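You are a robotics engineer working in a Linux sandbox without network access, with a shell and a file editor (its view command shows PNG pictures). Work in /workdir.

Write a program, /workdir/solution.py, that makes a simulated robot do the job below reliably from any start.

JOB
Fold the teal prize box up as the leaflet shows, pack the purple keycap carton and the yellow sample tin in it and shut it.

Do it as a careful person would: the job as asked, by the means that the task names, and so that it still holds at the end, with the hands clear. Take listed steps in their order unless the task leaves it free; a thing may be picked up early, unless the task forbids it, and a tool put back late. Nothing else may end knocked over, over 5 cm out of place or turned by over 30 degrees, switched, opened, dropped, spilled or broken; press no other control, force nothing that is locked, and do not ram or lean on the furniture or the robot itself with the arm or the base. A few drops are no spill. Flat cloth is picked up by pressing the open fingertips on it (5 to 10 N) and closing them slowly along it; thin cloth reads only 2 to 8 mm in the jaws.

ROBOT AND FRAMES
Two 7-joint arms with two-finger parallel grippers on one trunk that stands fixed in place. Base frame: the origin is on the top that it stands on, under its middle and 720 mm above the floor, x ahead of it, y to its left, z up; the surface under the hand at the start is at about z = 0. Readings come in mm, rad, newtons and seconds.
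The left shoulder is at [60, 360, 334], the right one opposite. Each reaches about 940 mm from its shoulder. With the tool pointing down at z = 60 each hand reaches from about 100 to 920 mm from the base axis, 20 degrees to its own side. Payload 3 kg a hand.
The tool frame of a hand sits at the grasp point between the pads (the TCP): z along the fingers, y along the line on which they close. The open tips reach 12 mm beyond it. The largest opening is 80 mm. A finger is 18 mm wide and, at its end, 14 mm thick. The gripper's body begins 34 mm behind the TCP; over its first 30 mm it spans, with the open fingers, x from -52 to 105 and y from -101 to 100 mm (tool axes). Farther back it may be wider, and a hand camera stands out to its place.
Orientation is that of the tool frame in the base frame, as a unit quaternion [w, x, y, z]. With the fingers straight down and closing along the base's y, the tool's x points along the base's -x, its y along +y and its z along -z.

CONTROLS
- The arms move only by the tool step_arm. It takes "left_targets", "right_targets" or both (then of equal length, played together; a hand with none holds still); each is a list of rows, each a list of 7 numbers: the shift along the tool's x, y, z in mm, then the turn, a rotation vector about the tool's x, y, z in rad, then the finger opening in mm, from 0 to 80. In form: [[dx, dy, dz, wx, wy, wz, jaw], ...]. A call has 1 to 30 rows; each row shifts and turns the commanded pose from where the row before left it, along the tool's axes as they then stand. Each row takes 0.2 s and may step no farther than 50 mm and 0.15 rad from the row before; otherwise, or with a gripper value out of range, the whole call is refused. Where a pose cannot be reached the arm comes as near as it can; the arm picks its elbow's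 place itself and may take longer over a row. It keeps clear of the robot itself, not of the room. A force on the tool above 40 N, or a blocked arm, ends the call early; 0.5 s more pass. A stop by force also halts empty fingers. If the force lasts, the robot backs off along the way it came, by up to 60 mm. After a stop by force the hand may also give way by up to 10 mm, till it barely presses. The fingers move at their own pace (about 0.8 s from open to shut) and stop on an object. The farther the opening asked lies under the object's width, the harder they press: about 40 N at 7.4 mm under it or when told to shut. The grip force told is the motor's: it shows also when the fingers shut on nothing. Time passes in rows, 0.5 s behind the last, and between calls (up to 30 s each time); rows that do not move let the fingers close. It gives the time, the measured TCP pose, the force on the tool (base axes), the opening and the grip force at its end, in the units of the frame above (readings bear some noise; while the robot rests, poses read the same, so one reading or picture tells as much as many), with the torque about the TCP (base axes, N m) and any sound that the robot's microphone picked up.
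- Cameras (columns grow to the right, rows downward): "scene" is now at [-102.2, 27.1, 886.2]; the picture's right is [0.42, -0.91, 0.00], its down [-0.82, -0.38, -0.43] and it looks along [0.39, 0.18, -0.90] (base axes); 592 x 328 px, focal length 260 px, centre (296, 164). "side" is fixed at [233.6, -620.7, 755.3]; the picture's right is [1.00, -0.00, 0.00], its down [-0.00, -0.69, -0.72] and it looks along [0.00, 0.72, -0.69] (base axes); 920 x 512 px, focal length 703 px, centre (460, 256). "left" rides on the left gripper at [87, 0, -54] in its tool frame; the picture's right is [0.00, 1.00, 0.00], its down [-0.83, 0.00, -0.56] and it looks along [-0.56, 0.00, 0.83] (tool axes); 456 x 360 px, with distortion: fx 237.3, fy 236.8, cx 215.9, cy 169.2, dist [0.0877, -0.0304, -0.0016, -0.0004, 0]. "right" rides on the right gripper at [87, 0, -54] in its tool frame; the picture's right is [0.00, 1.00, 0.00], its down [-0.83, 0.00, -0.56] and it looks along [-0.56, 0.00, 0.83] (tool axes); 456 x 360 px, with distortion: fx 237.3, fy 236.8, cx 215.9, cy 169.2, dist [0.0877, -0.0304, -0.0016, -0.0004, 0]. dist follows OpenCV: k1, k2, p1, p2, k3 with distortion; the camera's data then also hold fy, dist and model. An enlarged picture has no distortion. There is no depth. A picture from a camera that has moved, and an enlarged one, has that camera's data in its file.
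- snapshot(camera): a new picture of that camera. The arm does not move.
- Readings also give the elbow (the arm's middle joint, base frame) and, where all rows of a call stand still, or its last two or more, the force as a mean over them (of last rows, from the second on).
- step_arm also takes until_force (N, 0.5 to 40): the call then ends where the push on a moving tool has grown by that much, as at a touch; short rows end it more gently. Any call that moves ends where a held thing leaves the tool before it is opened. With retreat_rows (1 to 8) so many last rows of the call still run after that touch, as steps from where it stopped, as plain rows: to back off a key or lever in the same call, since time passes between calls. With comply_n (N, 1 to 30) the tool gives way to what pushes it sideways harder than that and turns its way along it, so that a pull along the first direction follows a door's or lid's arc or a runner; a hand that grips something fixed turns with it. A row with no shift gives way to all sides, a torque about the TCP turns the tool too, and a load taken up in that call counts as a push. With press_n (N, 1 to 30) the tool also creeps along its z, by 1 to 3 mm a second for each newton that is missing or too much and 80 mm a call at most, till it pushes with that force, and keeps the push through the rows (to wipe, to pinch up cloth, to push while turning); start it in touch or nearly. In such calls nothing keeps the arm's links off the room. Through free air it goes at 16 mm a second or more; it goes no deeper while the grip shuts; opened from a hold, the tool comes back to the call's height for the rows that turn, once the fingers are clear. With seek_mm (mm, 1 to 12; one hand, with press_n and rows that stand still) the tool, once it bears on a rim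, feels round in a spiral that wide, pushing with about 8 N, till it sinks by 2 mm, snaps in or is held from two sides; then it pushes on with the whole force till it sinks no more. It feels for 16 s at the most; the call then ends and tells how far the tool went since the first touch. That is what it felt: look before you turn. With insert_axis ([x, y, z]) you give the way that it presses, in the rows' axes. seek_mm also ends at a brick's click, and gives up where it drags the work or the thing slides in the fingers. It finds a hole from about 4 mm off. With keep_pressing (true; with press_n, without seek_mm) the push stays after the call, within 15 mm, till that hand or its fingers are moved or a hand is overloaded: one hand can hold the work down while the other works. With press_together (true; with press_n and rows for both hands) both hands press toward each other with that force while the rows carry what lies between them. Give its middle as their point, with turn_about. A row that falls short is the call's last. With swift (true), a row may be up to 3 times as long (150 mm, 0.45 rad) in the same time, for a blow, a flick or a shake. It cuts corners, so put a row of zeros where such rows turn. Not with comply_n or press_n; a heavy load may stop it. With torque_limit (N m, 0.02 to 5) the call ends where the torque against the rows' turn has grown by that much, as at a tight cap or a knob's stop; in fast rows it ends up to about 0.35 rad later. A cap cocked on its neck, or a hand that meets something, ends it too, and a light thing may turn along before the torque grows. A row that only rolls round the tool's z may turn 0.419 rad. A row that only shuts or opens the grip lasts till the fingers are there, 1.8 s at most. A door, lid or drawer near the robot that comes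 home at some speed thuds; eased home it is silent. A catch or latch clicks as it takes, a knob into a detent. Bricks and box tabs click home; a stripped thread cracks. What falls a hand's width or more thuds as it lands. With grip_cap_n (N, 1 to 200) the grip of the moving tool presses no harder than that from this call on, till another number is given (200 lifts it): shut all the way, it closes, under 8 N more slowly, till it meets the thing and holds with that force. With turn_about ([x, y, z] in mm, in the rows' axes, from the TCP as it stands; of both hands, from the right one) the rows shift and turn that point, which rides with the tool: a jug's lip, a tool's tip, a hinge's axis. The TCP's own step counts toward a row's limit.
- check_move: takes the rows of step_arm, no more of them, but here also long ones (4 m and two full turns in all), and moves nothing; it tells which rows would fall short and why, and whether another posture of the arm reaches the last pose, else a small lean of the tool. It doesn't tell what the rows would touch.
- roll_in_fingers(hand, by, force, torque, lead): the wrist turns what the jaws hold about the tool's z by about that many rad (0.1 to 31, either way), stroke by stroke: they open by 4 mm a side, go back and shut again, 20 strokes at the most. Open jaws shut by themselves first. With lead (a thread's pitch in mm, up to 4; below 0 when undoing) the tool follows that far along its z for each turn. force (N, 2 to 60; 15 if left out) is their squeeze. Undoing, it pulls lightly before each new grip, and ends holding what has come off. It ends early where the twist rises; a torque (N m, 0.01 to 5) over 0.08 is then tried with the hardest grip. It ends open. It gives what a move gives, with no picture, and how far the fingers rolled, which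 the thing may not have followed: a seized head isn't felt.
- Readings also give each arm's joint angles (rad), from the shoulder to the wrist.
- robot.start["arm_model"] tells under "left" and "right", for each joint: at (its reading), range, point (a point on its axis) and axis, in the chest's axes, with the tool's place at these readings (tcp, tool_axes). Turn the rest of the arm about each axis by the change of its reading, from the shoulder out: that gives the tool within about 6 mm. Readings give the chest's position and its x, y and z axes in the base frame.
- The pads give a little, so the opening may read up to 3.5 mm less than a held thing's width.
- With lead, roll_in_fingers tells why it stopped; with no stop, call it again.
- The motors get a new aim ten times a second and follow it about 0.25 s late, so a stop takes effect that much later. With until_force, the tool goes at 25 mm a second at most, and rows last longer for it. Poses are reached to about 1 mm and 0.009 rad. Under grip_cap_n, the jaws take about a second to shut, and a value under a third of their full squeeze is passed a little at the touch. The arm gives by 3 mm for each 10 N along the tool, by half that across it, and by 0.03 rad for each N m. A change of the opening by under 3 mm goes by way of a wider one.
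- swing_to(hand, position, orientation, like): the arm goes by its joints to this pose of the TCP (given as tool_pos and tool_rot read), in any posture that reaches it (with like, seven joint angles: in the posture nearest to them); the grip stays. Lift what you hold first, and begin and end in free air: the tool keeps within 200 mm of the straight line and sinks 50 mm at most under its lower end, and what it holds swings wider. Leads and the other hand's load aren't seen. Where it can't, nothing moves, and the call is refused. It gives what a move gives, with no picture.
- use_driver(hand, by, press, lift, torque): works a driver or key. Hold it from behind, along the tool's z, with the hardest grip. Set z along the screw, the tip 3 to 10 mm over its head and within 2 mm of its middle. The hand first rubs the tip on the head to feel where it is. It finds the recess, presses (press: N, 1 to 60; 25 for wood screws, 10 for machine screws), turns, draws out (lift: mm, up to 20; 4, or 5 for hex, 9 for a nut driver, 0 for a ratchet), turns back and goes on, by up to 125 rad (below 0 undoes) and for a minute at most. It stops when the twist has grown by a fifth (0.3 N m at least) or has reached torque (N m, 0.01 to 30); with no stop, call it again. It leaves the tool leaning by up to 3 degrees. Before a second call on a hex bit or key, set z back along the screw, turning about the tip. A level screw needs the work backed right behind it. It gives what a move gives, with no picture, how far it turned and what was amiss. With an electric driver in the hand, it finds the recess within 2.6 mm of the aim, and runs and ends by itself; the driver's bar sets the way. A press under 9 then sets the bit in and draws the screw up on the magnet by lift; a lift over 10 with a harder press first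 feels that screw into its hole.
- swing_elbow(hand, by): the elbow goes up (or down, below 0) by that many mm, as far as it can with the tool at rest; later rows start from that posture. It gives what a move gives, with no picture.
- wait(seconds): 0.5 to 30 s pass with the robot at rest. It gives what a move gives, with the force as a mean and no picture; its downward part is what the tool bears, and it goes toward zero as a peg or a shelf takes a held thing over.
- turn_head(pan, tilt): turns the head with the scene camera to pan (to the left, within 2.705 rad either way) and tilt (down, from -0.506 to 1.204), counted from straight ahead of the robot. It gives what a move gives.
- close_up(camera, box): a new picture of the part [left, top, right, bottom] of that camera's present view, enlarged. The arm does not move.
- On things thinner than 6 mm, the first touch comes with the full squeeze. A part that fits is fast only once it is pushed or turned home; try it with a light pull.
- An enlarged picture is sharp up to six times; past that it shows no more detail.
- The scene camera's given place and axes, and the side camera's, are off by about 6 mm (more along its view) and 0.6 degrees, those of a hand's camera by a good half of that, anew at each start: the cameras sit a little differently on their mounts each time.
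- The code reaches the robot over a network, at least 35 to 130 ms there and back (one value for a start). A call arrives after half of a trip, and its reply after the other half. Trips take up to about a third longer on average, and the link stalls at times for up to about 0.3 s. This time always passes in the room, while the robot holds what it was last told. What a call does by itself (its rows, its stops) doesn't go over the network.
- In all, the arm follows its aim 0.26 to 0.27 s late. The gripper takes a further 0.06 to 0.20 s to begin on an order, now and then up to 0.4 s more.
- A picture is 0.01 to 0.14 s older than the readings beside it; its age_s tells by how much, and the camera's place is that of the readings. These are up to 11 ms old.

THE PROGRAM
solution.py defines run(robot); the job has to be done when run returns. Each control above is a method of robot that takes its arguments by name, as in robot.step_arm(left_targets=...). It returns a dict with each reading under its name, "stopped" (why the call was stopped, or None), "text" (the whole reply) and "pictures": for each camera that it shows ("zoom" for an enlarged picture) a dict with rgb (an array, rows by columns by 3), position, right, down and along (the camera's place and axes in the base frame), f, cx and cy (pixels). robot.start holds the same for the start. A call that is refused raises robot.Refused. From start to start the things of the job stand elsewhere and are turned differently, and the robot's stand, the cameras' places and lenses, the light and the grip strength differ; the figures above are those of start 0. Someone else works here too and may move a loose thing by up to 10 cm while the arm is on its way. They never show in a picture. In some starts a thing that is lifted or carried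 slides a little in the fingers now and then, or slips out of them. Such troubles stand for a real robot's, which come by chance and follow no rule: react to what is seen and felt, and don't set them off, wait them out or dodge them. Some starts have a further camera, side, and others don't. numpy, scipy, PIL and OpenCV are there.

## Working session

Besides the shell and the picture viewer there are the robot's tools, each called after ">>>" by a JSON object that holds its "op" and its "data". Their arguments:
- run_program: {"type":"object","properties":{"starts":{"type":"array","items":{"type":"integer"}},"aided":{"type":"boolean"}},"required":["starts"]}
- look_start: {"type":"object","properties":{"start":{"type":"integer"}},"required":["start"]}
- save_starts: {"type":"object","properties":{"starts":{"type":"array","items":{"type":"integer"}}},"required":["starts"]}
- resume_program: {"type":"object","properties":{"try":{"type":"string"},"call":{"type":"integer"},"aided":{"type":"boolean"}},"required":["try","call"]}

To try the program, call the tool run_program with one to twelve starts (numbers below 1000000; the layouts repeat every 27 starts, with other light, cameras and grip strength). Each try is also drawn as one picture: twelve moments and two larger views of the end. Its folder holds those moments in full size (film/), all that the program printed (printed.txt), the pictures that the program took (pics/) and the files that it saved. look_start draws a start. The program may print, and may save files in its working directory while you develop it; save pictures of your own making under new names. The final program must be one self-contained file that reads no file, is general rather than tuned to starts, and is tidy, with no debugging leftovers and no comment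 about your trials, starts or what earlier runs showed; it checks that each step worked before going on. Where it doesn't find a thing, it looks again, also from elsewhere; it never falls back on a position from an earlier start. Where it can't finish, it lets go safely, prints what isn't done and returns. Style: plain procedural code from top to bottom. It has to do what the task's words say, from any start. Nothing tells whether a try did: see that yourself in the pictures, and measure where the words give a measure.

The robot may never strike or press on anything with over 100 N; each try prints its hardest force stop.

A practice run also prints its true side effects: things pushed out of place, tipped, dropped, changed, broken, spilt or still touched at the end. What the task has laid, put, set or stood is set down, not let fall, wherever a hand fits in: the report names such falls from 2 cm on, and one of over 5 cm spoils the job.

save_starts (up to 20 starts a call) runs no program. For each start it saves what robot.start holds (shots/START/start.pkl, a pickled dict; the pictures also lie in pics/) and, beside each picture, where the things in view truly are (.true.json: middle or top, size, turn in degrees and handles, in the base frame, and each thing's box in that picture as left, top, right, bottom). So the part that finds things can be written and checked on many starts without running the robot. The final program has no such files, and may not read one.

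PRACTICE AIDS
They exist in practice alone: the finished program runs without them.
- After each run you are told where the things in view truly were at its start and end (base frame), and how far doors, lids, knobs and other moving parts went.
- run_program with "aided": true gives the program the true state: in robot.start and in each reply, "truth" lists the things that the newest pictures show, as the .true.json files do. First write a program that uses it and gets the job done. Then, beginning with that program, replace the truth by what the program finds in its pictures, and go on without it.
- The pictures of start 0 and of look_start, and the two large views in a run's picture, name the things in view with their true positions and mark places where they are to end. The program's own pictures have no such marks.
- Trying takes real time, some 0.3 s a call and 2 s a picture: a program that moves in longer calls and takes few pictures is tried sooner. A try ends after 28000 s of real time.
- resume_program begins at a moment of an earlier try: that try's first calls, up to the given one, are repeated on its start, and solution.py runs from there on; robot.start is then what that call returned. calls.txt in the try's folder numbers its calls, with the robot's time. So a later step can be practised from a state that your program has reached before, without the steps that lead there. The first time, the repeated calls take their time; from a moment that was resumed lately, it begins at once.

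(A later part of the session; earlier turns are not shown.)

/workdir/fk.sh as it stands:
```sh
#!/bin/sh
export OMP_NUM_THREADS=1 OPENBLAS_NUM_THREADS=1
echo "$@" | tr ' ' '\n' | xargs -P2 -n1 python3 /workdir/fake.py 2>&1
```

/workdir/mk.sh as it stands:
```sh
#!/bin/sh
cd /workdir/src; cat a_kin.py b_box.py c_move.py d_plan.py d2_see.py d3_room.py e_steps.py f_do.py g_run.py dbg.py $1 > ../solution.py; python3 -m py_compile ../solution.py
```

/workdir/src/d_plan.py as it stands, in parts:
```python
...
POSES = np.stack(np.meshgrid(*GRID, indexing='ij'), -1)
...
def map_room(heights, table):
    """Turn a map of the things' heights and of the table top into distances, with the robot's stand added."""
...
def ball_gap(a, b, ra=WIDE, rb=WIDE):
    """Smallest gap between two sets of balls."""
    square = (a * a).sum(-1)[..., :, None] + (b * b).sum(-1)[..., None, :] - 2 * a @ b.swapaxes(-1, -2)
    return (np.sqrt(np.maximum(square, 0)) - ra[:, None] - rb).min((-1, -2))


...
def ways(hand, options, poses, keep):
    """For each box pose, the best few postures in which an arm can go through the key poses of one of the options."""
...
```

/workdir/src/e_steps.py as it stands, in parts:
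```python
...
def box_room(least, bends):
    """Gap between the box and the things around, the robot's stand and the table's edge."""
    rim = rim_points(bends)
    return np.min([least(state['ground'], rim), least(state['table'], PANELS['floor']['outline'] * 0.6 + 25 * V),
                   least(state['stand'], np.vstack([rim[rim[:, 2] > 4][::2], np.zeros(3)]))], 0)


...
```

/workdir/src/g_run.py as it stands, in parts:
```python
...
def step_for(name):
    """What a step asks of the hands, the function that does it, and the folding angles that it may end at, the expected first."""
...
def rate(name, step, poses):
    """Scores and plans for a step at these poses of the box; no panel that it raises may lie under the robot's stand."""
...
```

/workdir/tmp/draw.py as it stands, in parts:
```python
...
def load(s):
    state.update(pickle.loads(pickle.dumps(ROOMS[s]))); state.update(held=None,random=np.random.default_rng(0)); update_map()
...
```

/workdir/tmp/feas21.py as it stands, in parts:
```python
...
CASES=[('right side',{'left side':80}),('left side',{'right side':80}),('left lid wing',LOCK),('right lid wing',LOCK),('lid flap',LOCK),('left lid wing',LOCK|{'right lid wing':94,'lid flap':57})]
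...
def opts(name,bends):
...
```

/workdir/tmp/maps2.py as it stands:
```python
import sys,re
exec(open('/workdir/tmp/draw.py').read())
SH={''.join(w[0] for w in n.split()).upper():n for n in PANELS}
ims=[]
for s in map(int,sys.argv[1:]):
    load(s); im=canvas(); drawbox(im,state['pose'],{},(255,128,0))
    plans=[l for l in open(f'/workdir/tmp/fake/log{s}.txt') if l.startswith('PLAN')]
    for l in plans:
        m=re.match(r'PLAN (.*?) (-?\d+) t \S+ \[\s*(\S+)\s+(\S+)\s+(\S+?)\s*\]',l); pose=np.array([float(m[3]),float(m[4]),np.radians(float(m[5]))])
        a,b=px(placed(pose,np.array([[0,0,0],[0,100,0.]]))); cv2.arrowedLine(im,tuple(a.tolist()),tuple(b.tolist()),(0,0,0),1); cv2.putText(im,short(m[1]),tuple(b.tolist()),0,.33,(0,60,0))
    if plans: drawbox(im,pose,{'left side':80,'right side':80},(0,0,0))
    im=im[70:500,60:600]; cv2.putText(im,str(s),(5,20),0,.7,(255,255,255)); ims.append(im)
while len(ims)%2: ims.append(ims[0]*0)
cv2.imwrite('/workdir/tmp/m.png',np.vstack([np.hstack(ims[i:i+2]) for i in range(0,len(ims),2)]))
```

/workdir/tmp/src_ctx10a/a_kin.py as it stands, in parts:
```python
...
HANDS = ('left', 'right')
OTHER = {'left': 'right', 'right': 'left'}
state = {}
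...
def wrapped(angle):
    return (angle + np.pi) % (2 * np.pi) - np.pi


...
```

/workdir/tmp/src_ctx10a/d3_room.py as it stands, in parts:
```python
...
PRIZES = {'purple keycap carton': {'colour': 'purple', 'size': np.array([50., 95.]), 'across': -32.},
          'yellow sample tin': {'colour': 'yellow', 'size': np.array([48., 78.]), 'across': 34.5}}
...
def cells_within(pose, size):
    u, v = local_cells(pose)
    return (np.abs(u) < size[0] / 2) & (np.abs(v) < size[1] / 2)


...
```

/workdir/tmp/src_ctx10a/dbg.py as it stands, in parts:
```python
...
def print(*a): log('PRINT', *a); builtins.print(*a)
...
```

```bash
cd /workdir && cat src/d2_see.py src/d3_room.py
```

```text
# ---------------------------------------------------------------- pictures

CAMERAS = ('scene', 'left', 'right')
SHOT_AXES = ('right', 'down', 'along')
MOUNT_DOUBT = np.array([[4., 4., 6., 0.007, 0.007, 0.007], [2.3, 2.3, 3.5, 0.004, 0.004, 0.004], [2.3, 2.3, 3.5, 0.004, 0.004, 0.004]])
STAND = np.array([(x, side * 360, z, r) for side in (1, -1) for x, z, r in (
    (-25, 0, 112), (55, 0, 100), (30, 70, 92), (60, 140, 82), (60, 210, 82), (60, 270, 90), (60, 334, 100))] + [
    (min(5, 26 - 0.2 * z), 0, z, 54 if z < 160 else 30 - z / 100) for z in range(0, 740, 20)], float)


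def robot_balls(camera):
    """Balls that cover what a camera may see of the robot."""
    balls = [STAND]
    for hand in HANDS:
        p, R, centres, _ = chain(hand, joints(hand))
        balls.append(np.column_stack([centres, RADII + 12])[:FIRST_WRIST if hand == camera else None])
        half = reading(hand, 'opening') / 2
        fingers = np.array([(0, side * y, z, r) for side in (1, -1) for y, z, r in (
            (half + 7, 4, 15), (half + 8, -7, 16), (half + 13, -19, 19), (half + 18, -32, 23), (20, -58, 36), (65, -58, 36))])
        balls.append(np.column_stack([p + fingers[:, :3] @ R.T, fingers[:, 3]]))
        if hand not in free_hands():
            grip, axes = state['held']['keys'][1]
            balls.append([(*(p + R @ axes.T @ ([0, v, 15] - grip)), 34) for v in (-40, -20, 0, 20, 40)])
    return np.concatenate(balls)


def mounted(view, mounts):
    """The view with its camera's place corrected for the way that the camera sits on its mount."""
    (origin, axes), mount = view['told'], mounts[view['camera']]
    return dict(view, origin=origin + axes @ mount[:3], axes=axes @ Rotation.from_rotvec(mount[3:]).as_matrix())


def view_of(camera, reply):
    """A picture without distortion, with its camera's data and a mask of where nothing is in the way."""
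    shot = next(iter(reply['pictures'].values()))
    focal, centre = np.array([shot['f'], shot.get('fy', shot['f'])]), np.array([shot['cx'], shot['cy']])
    image = np.dstack([shot['rgb'], np.ones(shot['rgb'].shape[:2])]).astype('f4')
    if 'dist' in shot:
        image = cv2.undistort(image, np.array([[focal[0], 0, centre[0]], [0, focal[1], centre[1]], [0, 0, 1]]), np.array(shot['dist']))
    view = {'camera': CAMERAS.index(camera), 'told': (np.array(shot['position']), np.array([shot[name] for name in SHOT_AXES]).T),
            'focal': focal, 'centre': centre - 0.5, 'rgb': image[..., :3],
            'clear': ndimage.binary_erosion(image[..., 3] > 0.99, iterations=2)}
    view = mounted(view, state['mounts'])
    pixels = np.stack(np.meshgrid(np.arange(1.5, image.shape[1], 4), np.arange(1.5, image.shape[0], 4)), -1)
    rays = np.dstack([(pixels - centre) / focal, np.ones(pixels.shape[:2])]) @ view['axes'].T
    view['rays'] = rays / np.linalg.norm(rays, axis=-1, keepdims=True)
    balls = robot_balls(camera) - np.append(view['origin'], 0)
    reach = np.sqrt(np.maximum((balls[:, :3] ** 2).sum(1) - balls[:, 3] ** 2, 1))
    hide(view, (view['rays'] @ (balls[:, :3] / reach[:, None]).T).max(-1) > 1)
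    hide_tall_things(view)
    return add_colours(view)


def hide(view, rays):
    view['clear'] &= ~np.kron(rays, np.ones((4, 4), bool))


def hide_tall_things(view):
    levels = np.arange(5, min(view['origin'][2], 275), 15)
    steps = (levels - view['origin'][2])[:, None, None, None] / np.minimum(view['rays'][..., 2:], -0.01)
    under = lookup(ndimage.maximum_filter(state['heights'], 3), view['origin'] + steps * view['rays'])
    hide(view, (under > np.maximum(levels, 35)[:, None, None]).any(0))


def add_colours(view):
    """Maps that are above zero where the picture shows a colour."""
    rgb = view['rgb'] / state['whites'][view['camera']]
    r, g, b = np.moveaxis(rgb, -1, 0)
    bright = rgb.max(-1) + 12
    view['teal'] = (np.minimum(g, b) - r) / bright - 0.23
    view['pale'] = view['teal'] + 0.14
    view['purple'] = np.minimum(b - g - 0.11 * bright, r - g - 0.025 * bright) / bright
    view['yellow'] = np.minimum(g - b - 0.34 * bright, g - r + 0.23 * bright) / bright
    view['vivid'] = np.minimum(np.ptp(rgb, axis=-1) / bright - 0.36, bright / 100 - 0.4)
    view['plain'] = np.minimum(0.05 - np.ptp(cv2.blur(rgb, (5, 5)), axis=-1) / bright, bright / 100 - 0.7)
    return view


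def project(view, points):
    """Pixels of points, and the size of a pixel at each."""
    local = (points - view['origin']) @ view['axes']
    depth = np.maximum(local[..., 2:], 1)
    return view['centre'] + view['focal'] * local[..., :2] / depth, depth[..., 0] / view['focal'][0]


def at_pixels(image, pixels):
    column, row = (np.clip(pixels[..., i] + 0.5, 0, image.shape[1 - i] - 1).astype(int) for i in (0, 1))
    return image[row, column]


def votes(views, colour, points):
    """For each view and point: 1 where it shows the colour, -1 where it shows something else, 0 where it shows nothing."""
    return np.array([at_pixels(np.where(view[colour] > 0, 1, -1).astype('i1') * view['clear'], project(view, points)[0])
                     for view in views])


def poses_around(pose, reach, step, swing, turn):
    shifts, turns = np.arange(-reach, reach + step / 2, step), np.radians(np.arange(-swing, swing + turn / 2, turn))
    return pose + np.stack(np.meshgrid(shifts, shifts, turns), -1).reshape(-1, 3)


def best_match(views, colour, inside, outside, poses, pass_mark=0.):
    """The pose at which the inside points show a colour and the outside points do not, and its score.

    Each view adds up to 1 to the score, less the pass mark.
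    """
    points = np.vstack([inside, outside])
    weights = np.concatenate([np.full(len(part), sign * 0.5 / max(len(part), 1)) for sign, part in ((1, inside), (-1, outside))])
    scores = []
    for part in np.array_split(poses, len(poses) // 2000 + 1):
        seen = votes(views, colour, placed(part, points))
        scores.extend(seen.sum(0) @ weights - pass_mark * np.abs(seen).sum(0) @ np.abs(weights))
    best = poses[np.array(scores) >= max(scores) - 1e-6]
    return best[pose_distance(best, best.mean(0)).argmin()], max(scores)


# ---------------------------------------------------------------- seeing the box

RIM = np.concatenate([(part['rim'] + np.roll(part['rim'], -1, 0)) / 2 for part in PANELS.values()])
RIM_WAY = np.concatenate([np.roll(part['rim'], -1, 0) - part['rim'] for part in PANELS.values()]) / 14
RIM_PANEL = np.concatenate([[name] * len(part['rim']) for name, part in PANELS.items()])


def folded(points, pose, bends):
    """Points of the flat sheet, one for each point of its rim, put where they are on the folded box."""
    moved = np.empty_like(points)
    for name, (R, t) in panel_frames(bends).items():
        moved[..., RIM_PANEL == name, :] = points[..., RIM_PANEL == name, :] @ R.T + t
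    return placed(pose, moved)


def silhouette(view, pose, bends):
    mask = np.zeros(view['clear'].shape, 'u1')
    for name, (R, t) in panel_frames(bends).items():
        rim = PANELS[name]['rim']
        pixels, size = project(view, placed(pose, np.vstack([rim - 1.5 * UP, rim + 1.5 * UP]) @ R.T + t))
        pixels = pixels[size > 0.1]
        if len(pixels):
            cv2.fillConvexPoly(mask, cv2.convexHull(np.round(pixels * 16).astype('i4')), 1, shift=4)
    return mask > 0


def find_edges(view, pose, bends, reach):
    """For the rim points on the box's outline in a view: which they are, the way outward, and where along it the teal ends."""
    (pixels, ahead, face), (size, _, _) = project(view, folded(np.stack([RIM, RIM + RIM_WAY, RIM + 1.5 * UP]), pose, bends))
    outward = (ahead - pixels) @ [[0, 1], [-1, 0]]
    outward /= np.linalg.norm(outward, axis=1, keepdims=True) + 1e-9
    mask = silhouette(view, pose, bends)
    probe = outward * np.maximum(2.2, 3 / size)[:, None]
    outward *= np.where(at_pixels(mask, pixels + probe), -1, 1)[:, None]
    chosen = np.nonzero(np.all([at_pixels(view['clear'], pixels + outward * (gap / size)[:, None]) for gap in (-4, 0, 4)] + [
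        ~at_pixels(mask, pixels + outward * np.maximum(2.2, gap / size)[:, None]) for gap in (3, 6, 9)] + [size > 0.1], 0))[0]
    pixels, outward, size = pixels[chosen], outward[chosen], size[chosen]
    thickness = np.abs(((face[chosen] - pixels) * outward).sum(1))
    gaps = np.linspace(-reach, reach, 61)
    line = pixels[:, None] + outward[:, None] * (thickness[:, None] + gaps / size[:, None])[..., None]
    teal = ndimage.map_coordinates(view['teal'], [line[..., 1], line[..., 0]], order=1)
    ends = (teal[:, :-1] > 0) & (teal[:, 1:] <= 0) & at_pixels(view['clear'], line)[:, 1:]
    gap = np.where(ends, gaps[:-1] + (gaps[1] - gaps[0]) * teal[:, :-1] / np.maximum(teal[:, :-1] - teal[:, 1:], 1e-6), 99)
    gap = np.take_along_axis(gap, np.abs(gap).argmin(1)[:, None], 1)[:, 0]
    return {'chosen': chosen, 'outward': outward * size[:, None], 'gap': gap, 'noise': 2 + 1.2 * size}


def fit_box(views, pose, bends, doubt, calibrate=False):
    """Fit the box's pose and folding angles, and the cameras' mounts if asked, to the box's outline in these views.

    The result also tells the share of the outline that was found where it should be, and the length of that outline.
    """
    names = [name for name in bends if bends[name]]
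    first = np.concatenate([pose, [bends[name] for name in names], state['mounts'].ravel()])
    doubts = np.concatenate([[doubt, doubt, doubt / 150], [3.] * len(names), MOUNT_DOUBT.ravel() if calibrate else []])

    def unpacked(values):
        return {'pose': values[:3], 'bends': {**bends, **dict(zip(names, values[3:]))}, 'mounts': values[-18:].reshape(3, 6)}

    def outline(values, edges):
        fit = unpacked(values)
        points = folded(RIM, fit['pose'], fit['bends'])
        return np.concatenate([(project(mounted(view, fit['mounts']), points[edge['chosen']])[0] * edge['outward']).sum(1)
                               for view, edge in zip(views, edges)])

    values = first.copy()
    for reach in np.maximum(doubt * np.array([1, 0.8, 0.55, 0.33, 0, 0, 0]), 6):
        fit = unpacked(values)
        edges = [find_edges(mounted(view, fit['mounts']), fit['pose'], fit['bends'], reach) for view in views]
        gap, noise = (np.concatenate([edge[key] for edge in edges]) for key in ('gap', 'noise'))
        weight = (gap < 99) / noise ** 2 / (1 + (4 * gap / reach) ** 2)
        now = outline(values, edges)
        slopes = 100 * np.array([outline(values + step, edges) - now for step in np.eye(len(doubts), len(first)) * doubts[:, None] / 100])
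        drift = (values - first)[:len(doubts)] / doubts
        values[:len(doubts)] += doubts * np.linalg.solve(slopes * weight @ slopes.T + np.eye(len(doubts)), slopes @ (weight * gap) - drift)
    state['edges'] = edges  #D
    return dict(unpacked(values), share=(np.abs(gap) < 4).sum() / max(len(gap), 1), length=14 * len(gap))


def search_box(views, bends, poses):
    """The pose among these, or near one of them, that puts most of the box where the views show teal."""
    points = np.concatenate([(0.8 * part['rim'][::3] + 0.2 * part['rim'].mean(0)) @ R.T + t
                             for part, (R, t) in zip(PANELS.values(), panel_frames(bends).values())])
    pose = best_match(views, 'teal', points, points[:0], poses.reshape(-1, 3))[0]
    return best_match(views, 'teal', points, points[:0], poses_around(pose, 25, 5, 9, 3))[0]


def best_outcome(views, pose, bends, outcomes):
    """The set of folding angles that suits the views best; of equally good ones, the nearest to the first."""
    scores = [-6. * sum(abs(angle - (bends | outcomes[0]).get(name, 0)) for name, angle in outcome.items()) for outcome in outcomes]
    for view in views:
        worth = np.where(view['teal'] > 0, 1, -1) * view['clear'] * project(view, pose * [1, 1, 0])[1].clip(0, 4) ** 2
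        scores = np.add(scores, [worth[silhouette(view, pose, bends | outcome)].sum() for outcome in outcomes])
    return outcomes[np.argmax(scores)]


def balance_whites(views):
    """Take the grey of the table in front of the robot as each camera's white."""
    ground = CELLS[50:85, 65:115].reshape(-1, 3)
    for camera in range(3):
        colours = [at_pixels(view['rgb'], pixels)[at_pixels(view['clear'] & (view['vivid'] < -0.18), pixels)]
                   for view in views if view['camera'] == camera for pixels in project(view, ground)[:1]]
        white = np.median(np.concatenate([np.ones((1, 3)), *colours]), 0)
        state['whites'][camera] = white / white.mean()
    for view in views:
        add_colours(view)


# ---------------------------------------------------------------- seeing the room

PRIZES = {'purple keycap carton': {'colour': 'purple', 'size': np.array([50., 95.]), 'across': -32.},
          'yellow sample tin': {'colour': 'yellow', 'size': np.array([48., 78.]), 'across': 34.5}}
DRAWINGS = [(u, w) for w in (236, 151) for u in (-150, -50, 50, 150)] + [(-155, 62), (-27, 60), (127, 56)]
MARGINS = [(u, w) for w in (236, 151) for u in (-205, -100, 0, 100, 205)] + [
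    (u, w) for w in (275, 195, 107) for u in (-150, -50, 50, 150)] + [(-95, 60), (45, 60), (80, 60), (185, 56)]


def local_cells(pose):
    """Each cell of the map in the axes of a thing."""
    return np.moveaxis((CELLS - pose * [1, 1, 0]) @ pose_axes(pose), -1, 0)[:2]


def cells_under_box():
    mask = np.zeros(SHAPE[:2], 'u1')
    for name, (R, t) in panel_frames(state['bends']).items():
        corners = placed(state['pose'], PANELS[name]['outline'] @ R.T + t)
        cv2.fillPoly(mask, [np.round((corners - CORNER)[:, 1::-1] / CELL).astype('i4')], 1)
    return mask > 0


def find_leaflet(views):
    """Heights of the leaflet on its stand, which is told by the pattern of its drawings."""
    drawings, margins = (np.array([(u, 0.485 * w - 99, 0.875 * w) for u, w in spots]) for spots in (DRAWINGS, MARGINS))
    pose = best_match(views, 'pale', drawings, margins, poses_around(np.array([250., 0, 0]), 550, 25, 175, 10))[0]
    drawings, margins = ((points[:, None] + [(0, 0, 0), (16, 0, 0), (-16, 0, 0), (0, 5, 9), (0, -5, -9)]).reshape(-1, 3)
                         for points in (drawings, margins))
    near = [poses_around(pose + placed(pose * UP, shift * U), 25, 5, 10, 2.5) for shift in (-100, -50, 0, 50, 100)]
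    pose, score = best_match(views, 'pale', drawings, margins, np.vstack(near))
    state['leaflet'] = pose, score  #D
    u, v = local_cells(pose)
    return np.clip(1.9 * (v + 106), 0, 272) * (np.abs(u) < 218) * (v < 104) * (score > 0.3)


def find_prize(views, name, within):
    """The pose of a prize in a part of the map, or None."""
    colour, half = PRIZES[name]['colour'], PRIZES[name]['size'] / 2
    rim = np.array([(a, b) for a in np.linspace(-1, 1, 5) for b in np.linspace(-1, 1, 9) if max(abs(a), abs(b)) == 1])

    def rings(*gaps):
        return np.array([[*point, 15.5] for gap in gaps for point in rim * (half + gap)])

    spots = CELLS[within & ndimage.binary_dilation((votes(views, colour, CELLS + 15 * UP) > 0).any(0))]
    if len(spots) == 0:
        return None
    poses = (spots[:, None] + np.outer(np.radians(np.arange(0, 180, 15)), UP)).reshape(-1, 3)
    pose = best_match(views, colour, rings(-7), rings(12, 30), poses, 0.55)[0]
    for reach in (9, 3):
        pose, score = best_match(views, colour, rings(-1, -3, -6), rings(1.5, 4, 7, 10), poses_around(pose, reach, reach / 4, reach, reach / 4), 0.3)
    state['score'] = score  #D
    return pose if score > 0.15 else None


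def find_table(views, covered):
    """The table top: the convex shape round the box and the plain grey that goes on from it."""
    plain = ndimage.binary_opening((votes(views, 'plain', CELLS) > 0).any(0), iterations=3)
    parts = ndimage.label(plain | ndimage.binary_dilation(covered, iterations=3))[0]
    top = np.isin(parts, parts[covered]) & plain | ndimage.binary_erosion(covered, iterations=6)
    hull = cv2.convexHull(np.argwhere(top)[:, ::-1].astype('i4'))
    return cv2.fillConvexPoly(np.zeros(SHAPE[:2], 'u1'), hull, 1) > 0


def find_other_things(views, within):
    """Heights of whatever else lies on the table: all the space that no view can see through, if it shows some colour."""
    for view in views:
        box = ndimage.binary_dilation(silhouette(view, state['pose'], state['bends']) & (view['pale'] > 0), iterations=2)
        view['bare'] = ndimage.binary_opening(view['plain'] > 0, iterations=2) | box
    heights = np.zeros(SHAPE[:2])
    for z in range(0, 100, 10):
        seen = votes(views, 'bare', CELLS + (z + 3) * UP)
        heights[within & (seen.max(0) < 1) & (seen.min(0) < 0) & (heights >= z)] = z + 10
    parts = ndimage.label(ndimage.binary_opening(heights > 0, iterations=2))[0]
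    coloured = (parts > 0) & np.isin(parts, parts[(votes(views, 'vivid', CELLS + 10 * UP) > 0).any(0)])
    things = ndimage.binary_fill_holes(ndimage.binary_closing(coloured, iterations=2))
    return ndimage.grey_dilation(np.maximum(ndimage.grey_closing(heights, 7), 10) * things, 3)


def cells_within(pose, size):
    u, v = local_cells(pose)
    return (np.abs(u) < size[0] / 2) & (np.abs(v) < size[1] / 2)


def update_map(with_prizes=True):
    heights = state['heights'].copy()
    if with_prizes:
        heights[cells_within(state['board'], (166, 166))] = 8
        for name, pose in state['prizes'].items():
            heights[cells_within(pose, PRIZES[name]['size'] + 8)] = 25
    map_room(heights, state['table top'])


# ---------------------------------------------------------------- looking

TOUR = np.array([[0.1, -0.8, 0., 2.45, 0., 1.5, -1.47], [0.45, -0.2, 0., 2., 0., 1.35, -2.75], [-0.8, -0.23, 0., 2., 0., 1.35, -3.3]])


def picture(camera):
    return view_of(camera, state['robot'].snapshot(camera=camera))


def close_up(points):
    """An enlarged picture of these points from the head."""
    pixels = project(state['overview'], points)[0]
    size = np.array(state['overview']['clear'].shape[::-1])
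    low = np.clip(pixels.min(0) - 14, 0, size - 60)
    return view_of('scene', state['robot'].close_up(camera='scene', box=[*low.tolist(), *np.clip(pixels.max(0) + 14, low + 60, size).tolist()]))


def tour(variant):
    """Pictures of the table from the head and from high postures of the free hands. Each variant looks from elsewhere."""
    views = []
    park()
    for pan in (0.5 * variant, -0.5 * variant, 0.) if variant else (0.,):
        note(state['robot'].turn_head(pan=pan, tilt=1.2))
        views.append(picture('scene'))
    state['overview'] = views[-1]
    for hand in free_hands():
        for q in TOUR + variant * np.array([-0.12, 0, 0, 0, 0, 0, 0.9]):
            travel({hand: q})
            views.append(picture(hand))
        park()
    return views


def survey():
    """Find the box, the prizes, the table and what else is on it, and learn how the cameras sit on their mounts."""
    map_room(270. * (CELLS[..., 0] > 380), np.ones(SHAPE[:2], bool))
    for hand in HANDS:
        rise(hand, 400)
    views = []
    for variant in range(3):
        views += tour(variant)
        if make_out_room(views):
            return update_map()
    raise Trouble('the box or a prize is not to be found')


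def make_out_room(views):
    balance_whites(views)
    state['heights'] = find_leaflet(views)
    for view in views:
        hide_tall_things(view)
    fit = max((fit_box(views, search_box(views, {}, poses), {}, 30, True) for poses in np.split(POSES[::2, ::2], 4, 2)),
              key=lambda fit: fit['share'])
    if fit['share'] < 0.75:
        return False
    state['pose'], state['mounts'] = fit['pose'], fit['mounts']
    views = [mounted(view, fit['mounts']) for view in views]
    state['prizes'] = {name: find_prize(views, name, np.ones(SHAPE[:2], bool)) for name in PRIZES}
    if any(pose is None for pose in state['prizes'].values()):
        return False
    carton, tin = state['prizes'].values()
    state['board'] = np.append((carton + tin)[:2] / 2, np.arctan2(*(tin - carton)[1::-1]))
    state['board'] += placed(state['board'] * UP, -12 * V)
    state['table top'] = find_table(views, cells_under_box())
    others = find_other_things(views, state['table top'] & ~cells_within(state['board'], (190, 190)))
    state['heights'] = np.maximum(state['heights'], others)
    return True


def take_pose(pose, trust):
    """Take a newly seen pose of the box. If it is near the known one, both count."""
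    change = np.append((pose - state['pose'])[:2], wrapped(pose[2] - state['pose'][2]))
    state['pose'] = state['pose'] + change * (trust if pose_distance(pose, state['pose']) < 9 else 1)


def fit_outcome(views, pose, bends, outcomes):
    """Fit the box to the views with the best of these changes to its folding angles."""
    for doubt in (20, 8, 8):
        outcome = best_outcome(views, pose, bends, outcomes)
        fit = fit_box(views, pose, bends | outcome, doubt)
        pose = fit['pose']
    trace_look('park', fit, views, outcome)  #D
    return dict(fit, bends=bends | outcome)


def see_box(outcomes=({},), views=()):
    """Get the arms out of the way and find the box again, and which of these sets of folding angles it has come to.

    If the outline does not fit well, another crease may have been bent by the way.
    """
    park()
    pose, bends = state['pose'], state['bends'] | outcomes[0]
    views = [close_up(placed(pose, np.vstack([rim_points(bends), rim_points(state['bends'])]))), *views]
    for attempt in range(4):
        if attempt:
            views = views + tour(attempt - 2) if attempt > 1 else [views[0], picture('scene')]
            pose = search_box(views, bends, poses_around(state['pose'], 140, 20, 60 * attempt, 10))
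        fit = fit_outcome(views, pose, state['bends'], outcomes)
        if 0.3 < fit['share'] < 0.8:
            loose = [name for name in PANELS if name != 'floor' and not (name in LOCKED and fit['bends'].get('wall top') == 90)]
            other = fit_outcome(views, fit['pose'], fit['bends'], [{}] + [{name: angle} for name in loose for angle in np.arange(0., 100, 7)])
            fit = other if other['share'] > fit['share'] + 0.1 else fit
        if fit['share'] > (0.6 if pose_distance(fit['pose'], state['pose']) < 20 else 0.75 - 0.05 * attempt) and fit['length'] > 300:
            take_pose(fit['pose'], 0.65)
            state['bends'] = fit['bends']
            return views
    raise Trouble('the box is not to be found')


def check_box(hands):
    """Look at the box once more from the hands above it."""
    views = [picture(hand) for hand in hands]
    fit = fit_box(views, state['pose'], state['bends'], 10)
    trace_look('hover', fit, views)  #D
    if fit['length'] > 100 and fit['share'] < 0.45 or pose_distance(fit['pose'], state['pose']) > 20:
        raise Trouble('the box is not where it was')
    take_pose(fit['pose'], 0.5 if fit['length'] > 600 else 0.25)


def see_prize(name, views):
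    """Find a prize again, in these views or else from farther round."""
    for attempt in range(4):
        pose = find_prize(views, name, state['table top'])
        if pose is not None:
            return pose
        views = views + (tour(attempt - 1) if attempt else [picture('scene')])
    raise Trouble('the %s is not to be found' % name)
```

```bash
cd /workdir && cat tmp/draw.py && ./mk.sh && time ./fk.sh 19 20 21 0 && python3 tmp/maps2.py 19 20 21 0
```

```text
import pickle,os,sys
os.chdir('/workdir/tmp'); G={}; exec(open('/workdir/solution.py').read(),G); globals().update({k:v for k,v in G.items() if k!='print' and not k.startswith('__')})
ROOMS=pickle.load(open('/workdir/tmp/rooms.pkl','rb'))
def load(s):
    state.update(pickle.loads(pickle.dumps(ROOMS[s]))); state.update(held=None,random=np.random.default_rng(0)); update_map()
def px(p): p=np.asarray(p); return np.stack([(900-p[...,1])*.4,(950-p[...,0])*.4],-1).round().astype('i4')
def canvas():
    im=np.full(SHAPE[:2]+(3,),90,'u1'); im[state['table top']]=200; im[state['heights']>0]=(60,60,220); im[state['heights']>150]=(0,0,120); im[state['stand']<0]=(30,30,30)
    im=cv2.resize(im[::-1,::-1],None,fx=4,fy=4,interpolation=0)
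    for n,p in state['prizes'].items():
        h=PRIZES[n]['size']/2; cv2.fillPoly(im,[px(placed(p,np.array([[a*h[0],b*h[1],0] for a,b in((1,1),(1,-1),(-1,-1),(-1,1))])))],(200,0,150) if 'purple' in n else (0,220,220))
    for y in(360,-360): cv2.circle(im,tuple(px([60,y]).tolist()),int(267*.4),(0,150,0),1)
    return im
def drawbox(im,pose,bends,c):
    for name,(R,t) in panel_frames(bends).items(): cv2.polylines(im,[px(placed(pose,PANELS[name]['outline']@R.T+t))],True,c,1)
19 sim 749 calls 388 cpu 54: ~120 LS17 ~115 RS19 ~247 LFE21 LBE19 ~434 ~196 RBE19 RFE16 ~80 FW17 ~45 IW19 ~162 ~55 BW13 LF15 <Not finished, since there is no place where the arms could work on the box. Not done: left>
20 sim 823 calls 418 cpu 54: ~166 ~87 LS17 ~79 RS14 ~249 LFE22 LBE20 ~561 RFE19 RBE15 ~598 FW12 IW12 BW21 ~171 LF8 ~<sliding the box: no hand can take hold of the box to slide it> ~291 LLW20 <Not finished, since there is no place where the arms could work on the box. Not done: righ>
0 sim 1046 calls 545 cpu 49: ~174 ~176 RS20 LS20 ~170 LFE21 RFE21 ~201 LBE22 ~435 RBE12 ~455 FW15 ~166 IW22 BW21 ~337 LLW20 RLW14 ~291 LF21 ~138 PKC20 (0, 0, 0) YST22 (0, 0, 0) L18 OK
21 sim 963 calls 498 cpu 74: ~159 ~49 LS17 ~79 RS14 ~313 LFE20 ~69 LBE20 ~214 RFE15 ~426 RBE18 FW8 ~88 IW14 ~189 BW13 LF15 ~352 ~426 ~43 ~35 ~11 ~100 LLW13 <Not finished, since there is no place where the arms could work on the box. Not done: righ>
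real	2m9.987s
user	3m41.117s
sys	0m11.599s
```

View /workdir/tmp/m.png

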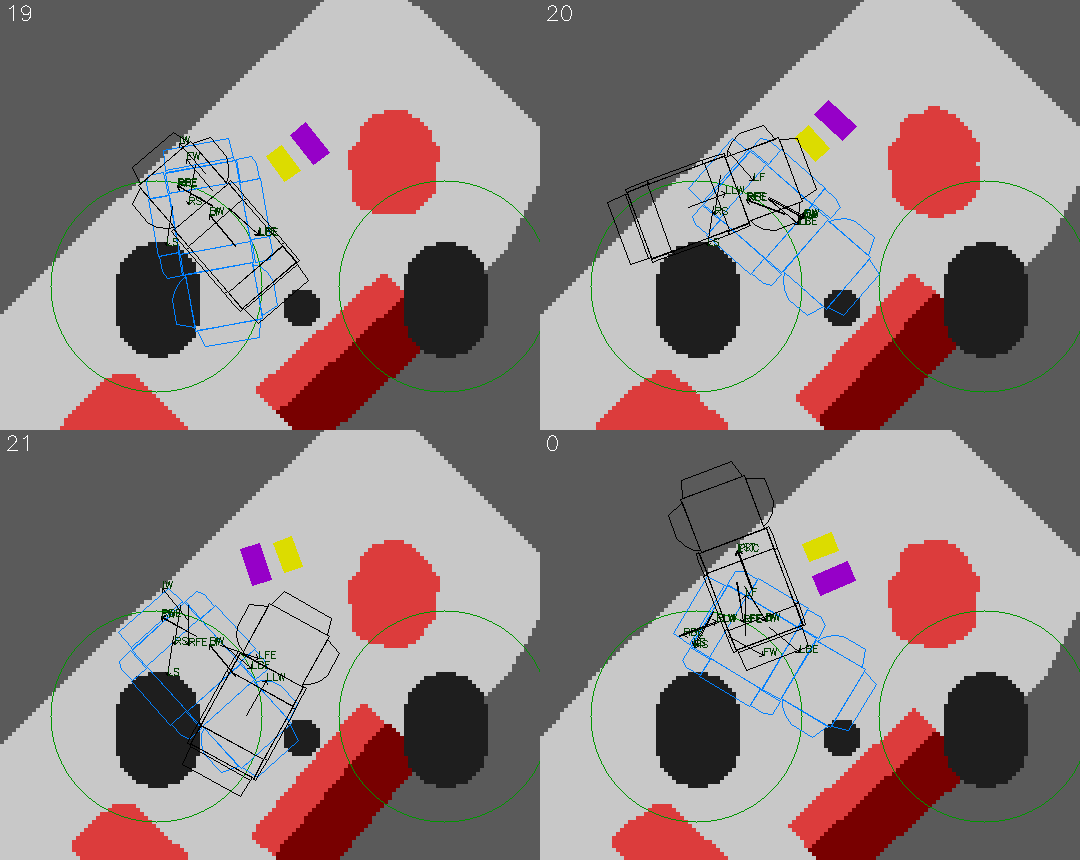

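```bash
cd /workdir && grep -ho '"name": "[^"]*board[^}]*' shots/19/pics/*scene.true.json | head -2; python3 - <<'E'
import json,glob
for s in (19,20,21,0):
    f=glob.glob(f'/workdir/shots/{s}/pics/*scene*.true.json')
    d=json.load(open(f[0]))
    for t in (d if isinstance(d,list) else d.get('things',d)):
        print(s,{k:v for k,v in t.items() if k!='box'})
    print()
    if s==20: break
E
cat > tmp/feas22.py <<'E'
import sys,time,itertools
exec(open('/workdir/tmp/feas21.py').read().split('for s in map')[0])
def worker_rolled(step,name):
    return step['worker']
for s in map(int,sys.argv[1:]):
  for size in (166,140,0):
    load(s); state['refused']={h:[] for h in HANDS}; state['passed']={h:[] for h in HANDS}
    heights = state['heights'].copy()
    heights[cells_within(state['board'], (size, size))] = 8
    for name, pose in state['prizes'].items(): heights[cells_within(pose, PRIZES[name]['size'] + 8)] = 25
    map_room(heights, state['table top'])
    out=[]
    for name,b in CASES[2:3]+CASES[5:]:
        state['bends']=b
        room=box_room(least_over_grid,b).ravel(); poses=POSES.reshape(-1,3); poses=poses[(room>3)&(poses[:,1]>-200)]
        step=step_for(name)
        def sc(step,poses): return np.array([x for bb in np.array_split(poses,len(poses)//300+1) for x,_ in rate(name,step,bb)])
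        w=sc({'worker':step['worker']},poses); P=poses[w>3]
        h=sc({'worker':opts(name,b)},P)
        both=sc(dict(step,holder=opts(name,b)),P); old=sc(step,P)
        out.append(f"room {len(poses)} worker {len(P)} +holder alone {(h>3).sum()} both {(both>3).sum()} old {(old>3).sum()}")
    print(s,size,' | '.join(out),flush=True)
E
echo 19 20 | tr ' ' '\n' | OMP_NUM_THREADS=1 xargs -P2 -n1 python3 tmp/feas22.py
```

```text
"name": "prizes board", "centre": [403.0, 16.0, 4.0], "size": [160.0, 160.0, 7.0], "yaw": 126.0, "tilt": 0, "foot_top_z": [0.0, 7.0], "box": [334, 150, 377, 186]
19 {'name': 'teal prize box', 'centre': [233.0, 226.0, 2.0], 'size': [179.0, 153.0, 3.0], 'yaw': 100.0, 'tilt': 0, 'foot_top_z': [0.0, 3.0]}
19 {'name': 'purple keycap carton', 'centre': [417.0, -23.0, 16.0], 'size': [50.0, 95.0, 17.0], 'yaw': 126.0, 'tilt': 0, 'foot_top_z': [7.0, 24.0]}
19 {'name': 'teal prize box inside', 'top': [231.0, 226.0, 3.0], 'size': [152.0, 116.0], 'yaw': 100.0}
19 {'name': 'yellow sample tin', 'centre': [369.0, 43.0, 16.0], 'size': [48.0, 78.0, 17.0], 'yaw': 126.0, 'tilt': 0, 'foot_top_z': [7.0, 24.0]}
19 {'name': 'teal prize box right front ear', 'centre': [313.0, 359.0, 2.0], 'handles': [[336.0, 359.0, 2.0]], 'moves': 'turns', 'axis': [0.18, -0.98, 0.0], 'pivot': [284.0, 354.0, 2.0], 'now': -0.0, 'shut_open': [90.0, 0.0]}
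19 {'name': 'prizes board', 'centre': [403.0, 16.0, 4.0], 'size': [160.0, 160.0, 7.0], 'yaw': 126.0, 'tilt': 0, 'foot_top_z': [0.0, 7.0]}
19 {'name': 'teal prize box inner wall', 'centre': [393.0, 256.0, 2.0], 'handles': [[410.0, 259.0, 2.0]], 'moves': 'turns', 'axis': [0.18, -0.98, 0.0], 'pivot': [367.0, 251.0, 2.0], 'now': 0.0, 'shut_open': [90.0, 0.0]}
19 {'name': 'teal prize box wall top', 'centre': [364.0, 250.0, 2.0], 'moves': 'turns', 'axis': [0.18, -0.98, 0.0], 'pivot': [360.0, 250.0, 2.0], 'now': -0.0, 'shut_open': [90.0, 0.0]}
19 {'name': 'teal prize box left front ear', 'centre': [355.0, 131.0, 2.0], 'handles': [[375.0, 145.0, 2.0]], 'moves': 'turns', 'axis': [0.18, -0.98, 0.0], 'pivot': [326.0, 125.0, 2.0], 'now': -0.0, 'shut_open': [90.0, 0.0]}
19 {'name': 'teal prize box front wall', 'centre': [334.0, 245.0, 2.0], 'moves': 'turns', 'axis': [0.18, -0.98, 0.0], 'pivot': [308.0, 240.0, 2.0], 'now': -0.0, 'shut_open': [90.0, 0.0]}
19 {'name': 'teal prize box right side', 'centre': [212.0, 341.0, 2.0], 'moves': 'turns', 'axis': [0.98, 0.18, 0.0], 'pivot': [216.0, 314.0, 2.0], 'now': -0.0, 'shut_open': [90.0, 0.0]}
19 {'name': 'orange t-shirt', 'centre': [361.0, -231.0, 28.0], 'corners': [[264.0, -155.0, 16.0], [254.0, -276.0, 19.0], [435.0, -304.0, 23.0], [465.0, -169.0, 12.0]], 'top_z': 94.0}
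19 {'name': 'teal prize box left side', 'centre': [254.0, 112.0, 2.0], 'moves': 'turns', 'axis': [-0.98, -0.18, 0.0], 'pivot': [249.0, 138.0, 2.0], 'now': -0.0, 'shut_open': [90.0, 0.0]}

20 {'name': 'teal prize box', 'centre': [245.0, 186.0, 2.0], 'size': [179.0, 153.0, 3.0], 'yaw': 139.0, 'tilt': 0, 'foot_top_z': [0.0, 3.0]}
20 {'name': 'purple keycap carton', 'centre': [475.0, 14.0, 16.0], 'size': [50.0, 95.0, 17.0], 'yaw': 135.0, 'tilt': 0, 'foot_top_z': [7.0, 24.0]}
20 {'name': 'teal prize box inside', 'top': [244.0, 185.0, 3.0], 'size': [152.0, 116.0], 'yaw': 139.0}
20 {'name': 'yellow sample tin', 'centre': [416.0, 72.0, 16.0], 'size': [48.0, 78.0, 17.0], 'yaw': 135.0, 'tilt': 0, 'foot_top_z': [7.0, 24.0]}
20 {'name': 'teal prize box inner wall', 'centre': [352.0, 309.0, 2.0], 'handles': [[364.0, 323.0, 2.0]], 'moves': 'turns', 'axis': [0.76, -0.66, 0.0], 'pivot': [335.0, 289.0, 2.0], 'now': 0.0, 'shut_open': [90.0, 0.0]}
20 {'name': 'prizes board', 'centre': [455.0, 51.0, 4.0], 'size': [160.0, 160.0, 7.0], 'yaw': 135.0, 'tilt': 0, 'foot_top_z': [0.0, 7.0]}
20 {'name': 'teal prize box wall top', 'centre': [333.0, 287.0, 2.0], 'moves': 'turns', 'axis': [0.76, -0.66, 0.0], 'pivot': [330.0, 284.0, 2.0], 'now': 0.0, 'shut_open': [90.0, 0.0]}
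20 {'name': 'teal prize box front wall', 'centre': [313.0, 264.0, 2.0], 'moves': 'turns', 'axis': [0.76, -0.66, 0.0], 'pivot': [295.0, 244.0, 2.0], 'now': -0.0, 'shut_open': [90.0, 0.0]}
20 {'name': 'teal prize box right front ear', 'centre': [225.0, 340.0, 2.0], 'handles': [[243.0, 354.0, 2.0]], 'moves': 'turns', 'axis': [0.76, -0.66, 0.0], 'pivot': [205.0, 318.0, 2.0], 'now': -0.0, 'shut_open': [90.0, 0.0]}
20 {'name': 'teal prize box left front ear', 'centre': [400.0, 187.0, 2.0], 'handles': [[407.0, 211.0, 2.0]], 'moves': 'turns', 'axis': [0.76, -0.66, 0.0], 'pivot': [381.0, 165.0, 2.0], 'now': -0.0, 'shut_open': [90.0, 0.0]}

19 166 room 578 worker 56 +holder alone 56 both 2 old 1 | room 791 worker 120 +holder alone 120 both 4 old 3
20 166 room 670 worker 119 +holder alone 119 both 5 old 1 | room 956 worker 186 +holder alone 186 both 3 old 2
19 140 room 783 worker 85 +holder alone 85 both 7 old 3 | room 1044 worker 173 +holder alone 173 both 17 old 15
19 0 room 1148 worker 167 +holder alone 161 both 53 old 53 | room 1460 worker 324 +holder alone 317 both 81 old 79
20 140 room 880 worker 163 +holder alone 163 both 8 old 2 | room 1206 worker 246 +holder alone 246 both 10 old 7
20 0 room 1015 worker 175 +holder alone 175 both 11 old 3 | room 1366 worker 275 +holder alone 273 both 16 old 11
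```

```bash
cd /workdir && cat > tmp/feas23.py <<'E'
import sys,time,itertools
exec(open('/workdir/tmp/feas21.py').read().split('for s in map')[0])
s=int(sys.argv[1]); name,b=CASES[int(sys.argv[2])]
load(s); state['refused']={h:[] for h in HANDS}; state['passed']={h:[] for h in HANDS}
state['bends']=b
room=box_room(least_over_grid,b).ravel(); poses=POSES.reshape(-1,3); poses=poses[(room>3)&(poses[:,1]>-200)]
step=step_for(name); O=opts(name,b)
yaws=np.round(np.degrees(poses[:,2]))
for y in np.unique(yaws):
    P=poses[yaws==y]; line=f'lid dir {wrapped(np.radians(y+90))*57.3:5.0f} n {len(P):3d} mean {P[:,:2].mean(0).round()}'
    for hand in HANDS:
        W=ways(hand,step['worker'],P,20); H=ways(OTHER[hand],O,P,40); g=[]
        for n in W:
            if n in H:
                a,c=H[n]['balls'][:,None],W[n]['balls'][None]
                gaps=np.minimum(ball_gap(a[:,:,-1:],c).min(-1),ball_gap(a[:,:,0],c[:,:,0]))
                g.append(np.minimum(gaps,np.minimum(H[n]['room'][:,None],W[n]['room'])).max())
        line+=f' | {hand} works {len(W):3d} other holds {len(H):3d} both {len(g):3d} best {max(g,default=-99):4.0f}'
    print(line)
E
python3 tmp/feas23.py 19 2 > tmp/o1.txt & python3 tmp/feas23.py 20 2 > tmp/o2.txt; wait; cat tmp/o1.txt; echo; cat tmp/o2.txt
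```

```text
lid dir   -90 n   3 mean [200. 220.] | left works   1 other holds   3 both   1 best  -12 | right works   1 other holds   3 both   1 best    1
lid dir   -80 n   2 mean [130. 140.] | left works   1 other holds   2 both   1 best   -7 | right works   1 other holds   2 both   1 best  -36
lid dir   -70 n   3 mean [253.  67.] | left works   0 other holds   3 both   0 best  -99 | right works   1 other holds   3 both   1 best   14
lid dir   -60 n   2 mean [ 560. -110.] | left works   0 other holds   2 both   0 best  -99 | right works   0 other holds   2 both   0 best  -99
lid dir   -50 n   4 mean [ 555. -100.] | left works   0 other holds   4 both   0 best  -99 | right works   0 other holds   4 both   0 best  -99
lid dir   -40 n   3 mean [553. -93.] | left works   0 other holds   3 both   0 best  -99 | right works   0 other holds   3 both   0 best  -99
lid dir   -30 n   1 mean [ 560. -100.] | left works   0 other holds   1 both   0 best  -99 | right works   0 other holds   1 both   0 best  -99
lid dir   -20 n   1 mean [260. 340.] | left works   0 other holds   1 both   0 best  -99 | right works   0 other holds   1 both   0 best  -99
lid dir   -10 n  14 mean [299. 284.] | left works   0 other holds  14 both   0 best  -99 | right works   0 other holds  14 both   0 best  -99
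lid dir     0 n  14 mean [271. 263.] | left works   0 other holds   9 both   0 best  -99 | right works   0 other holds   9 both   0 best  -99
lid dir    10 n  23 mean [296. 233.] | left works   0 other holds   8 both   0 best  -99 | right works   0 other holds   8 both   0 best  -99
lid dir    20 n  36 mean [272. 197.] | left works   1 other holds  17 both   1 best  -17 | right works   0 other holds  17 both   0 best  -99
lid dir    30 n  67 mean [260. 183.] | left works   0 other holds  36 both   0 best  -99 | right works   0 other holds  36 both   0 best  -99
lid dir    40 n  75 mean [253. 171.] | left works   0 other holds  37 both   0 best  -99 | right works   0 other holds  37 both   0 best  -99
lid dir    50 n  72 mean [250. 179.] | left works   0 other holds  34 both   0 best  -99 | right works   0 other holds  34 both   0 best  -99
lid dir    60 n  57 mean [257. 202.] | left works   0 other holds  21 both   0 best  -99 | right works   0 other holds  21 both   0 best  -99
lid dir    70 n  40 mean [256. 195.] | left works   0 other holds  13 both   0 best  -99 | right works   0 other holds  13 both   0 best  -99
lid dir    80 n  34 mean [250. 167.] | left works   0 other holds  12 both   0 best  -99 | right works   0 other holds  12 both   0 best  -99
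lid dir    90 n  21 mean [274. 197.] | left works   0 other holds   4 both   0 best  -99 | right works   0 other holds   4 both   0 best  -99
lid dir   100 n  19 mean [287. 176.] | left works   0 other holds   5 both   0 best  -99 | right works   0 other holds   5 both   0 best  -99
lid dir   110 n   6 mean [250.  43.] | left works   0 other holds   4 both   0 best  -99 | right works   0 other holds   4 both   0 best  -99
lid dir   120 n   2 mean [310.  90.] | left works   0 other holds   1 both   0 best  -99 | right works   0 other holds   1 both   0 best  -99
lid dir  -160 n   5 mean [384. 224.] | left works   5 other holds   5 both   5 best  -69 | right works   5 other holds   5 both   5 best    8
lid dir  -150 n  15 mean [336. 224.] | left works  13 other holds  15 both  13 best  -62 | right works  13 other holds  15 both  13 best    9
lid dir  -140 n  20 mean [314. 250.] | left works  18 other holds  20 both  18 best  -56 | right works  18 other holds  20 both  18 best   10
lid dir  -130 n  19 mean [296. 277.] | left works  14 other holds  19 both  14 best  -63 | right works  14 other holds  19 both  14 best   20
lid dir  -120 n  14 mean [271. 286.] | left works  11 other holds  14 both  11 best  -42 | right works  11 other holds  14 both  11 best    6
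lid dir  -110 n   4 mean [280. 345.] | left works   1 other holds   4 both   1 best  -34 | right works   1 other holds   4 both   1 best   -4
lid dir  -100 n   2 mean [270. 350.] | left works   1 other holds   2 both   1 best  -14 | right works   1 other holds   2 both   1 best    0

lid dir   -90 n   7 mean [217. 234.] | left works   6 other holds   7 both   6 best    0 | right works   6 other holds   7 both   6 best   10
lid dir   -80 n   4 mean [155. 175.] | left works   4 other holds   4 both   4 best    9 | right works   4 other holds   4 both   4 best  -28
lid dir   -70 n   8 mean [125. 160.] | left works   6 other holds   8 both   6 best   -5 | right works   6 other holds   8 both   6 best  -30
lid dir   -60 n   7 mean [169. 109.] | left works   3 other holds   7 both   3 best   -2 | right works   3 other holds   7 both   3 best  -21
lid dir   -50 n   4 mean [205.  70.] | left works   1 other holds   4 both   1 best    5 | right works   1 other holds   4 both   1 best  -40
lid dir   -40 n   1 mean [ 560. -100.] | left works   0 other holds   1 both   0 best  -99 | right works   0 other holds   1 both   0 best  -99
lid dir   -20 n   1 mean [ 40. 140.] | left works   0 other holds   1 both   0 best  -99 | right works   1 other holds   1 both   1 best  -65
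lid dir   -10 n   2 mean [150. 240.] | left works   0 other holds   2 both   0 best  -99 | right works   1 other holds   2 both   1 best  -74
lid dir     0 n   7 mean [171. 246.] | left works   0 other holds   4 both   0 best  -99 | right works   1 other holds   4 both   1 best  -55
lid dir    10 n  14 mean [260. 263.] | left works   0 other holds   2 both   0 best  -99 | right works   0 other holds   2 both   0 best  -99
lid dir    20 n  22 mean [264. 215.] | left works   0 other holds   6 both   0 best  -99 | right works   0 other holds   6 both   0 best  -99
lid dir    30 n  51 mean [250. 197.] | left works   0 other holds  24 both   0 best  -99 | right works   0 other holds  24 both   0 best  -99
lid dir    40 n  72 mean [241. 185.] | left works   0 other holds  33 both   0 best  -99 | right works   0 other holds  33 both   0 best  -99
lid dir    50 n  79 mean [245. 183.] | left works   0 other holds  38 both   0 best  -99 | right works   0 other holds  38 both   0 best  -99
lid dir    60 n  70 mean [254. 183.] | left works   0 other holds  32 both   0 best  -99 | right works   0 other holds  32 both   0 best  -99
lid dir    70 n  65 mean [244. 142.] | left works   0 other holds  36 both   0 best  -99 | right works   0 other holds  36 both   0 best  -99
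lid dir    80 n  41 mean [246. 148.] | left works   0 other holds  18 both   0 best  -99 | right works   0 other holds  18 both   0 best  -99
lid dir    90 n  28 mean [257. 141.] | left works   0 other holds  12 both   0 best  -99 | right works   0 other holds  12 both   0 best  -99
lid dir   100 n  20 mean [265. 129.] | left works   0 other holds   9 both   0 best  -99 | right works   0 other holds   9 both   0 best  -99
lid dir   110 n  12 mean [232. -17.] | left works   0 other holds  11 both   0 best  -99 | right works   0 other holds  11 both   0 best  -99
lid dir   120 n   6 mean [240. -30.] | left works   0 other holds   6 both   0 best  -99 | right works   0 other holds   6 both   0 best  -99
lid dir   130 n   1 mean [260. -20.] | left works   0 other holds   1 both   0 best  -99 | right works   0 other holds   1 both   0 best  -99
lid dir  -160 n   1 mean [320. 200.] | left works   1 other holds   1 both   1 best  -90 | right works   1 other holds   1 both   1 best   -3
lid dir  -150 n  14 mean [336. 226.] | left works  13 other holds  14 both  13 best  -62 | right works  13 other holds  14 both  13 best    9
lid dir  -140 n  29 mean [328. 246.] | left works  29 other holds  29 both  29 best  -37 | right works  29 other holds  29 both  29 best   10
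lid dir  -130 n  34 mean [308. 254.] | left works  31 other holds  34 both  31 best  -37 | right works  31 other holds  34 both  31 best   20
lid dir  -120 n  30 mean [283. 261.] | left works  23 other holds  30 both  23 best  -17 | right works  23 other holds  30 both  23 best    7
lid dir  -110 n  25 mean [268. 258.] | left works  16 other holds  25 both  16 best  -21 | right works  16 other holds  25 both  16 best   11
lid dir  -100 n  15 mean [245. 228.] | left works   4 other holds  15 both   4 best  -14 | right works   4 other holds  15 both   4 best    6
```

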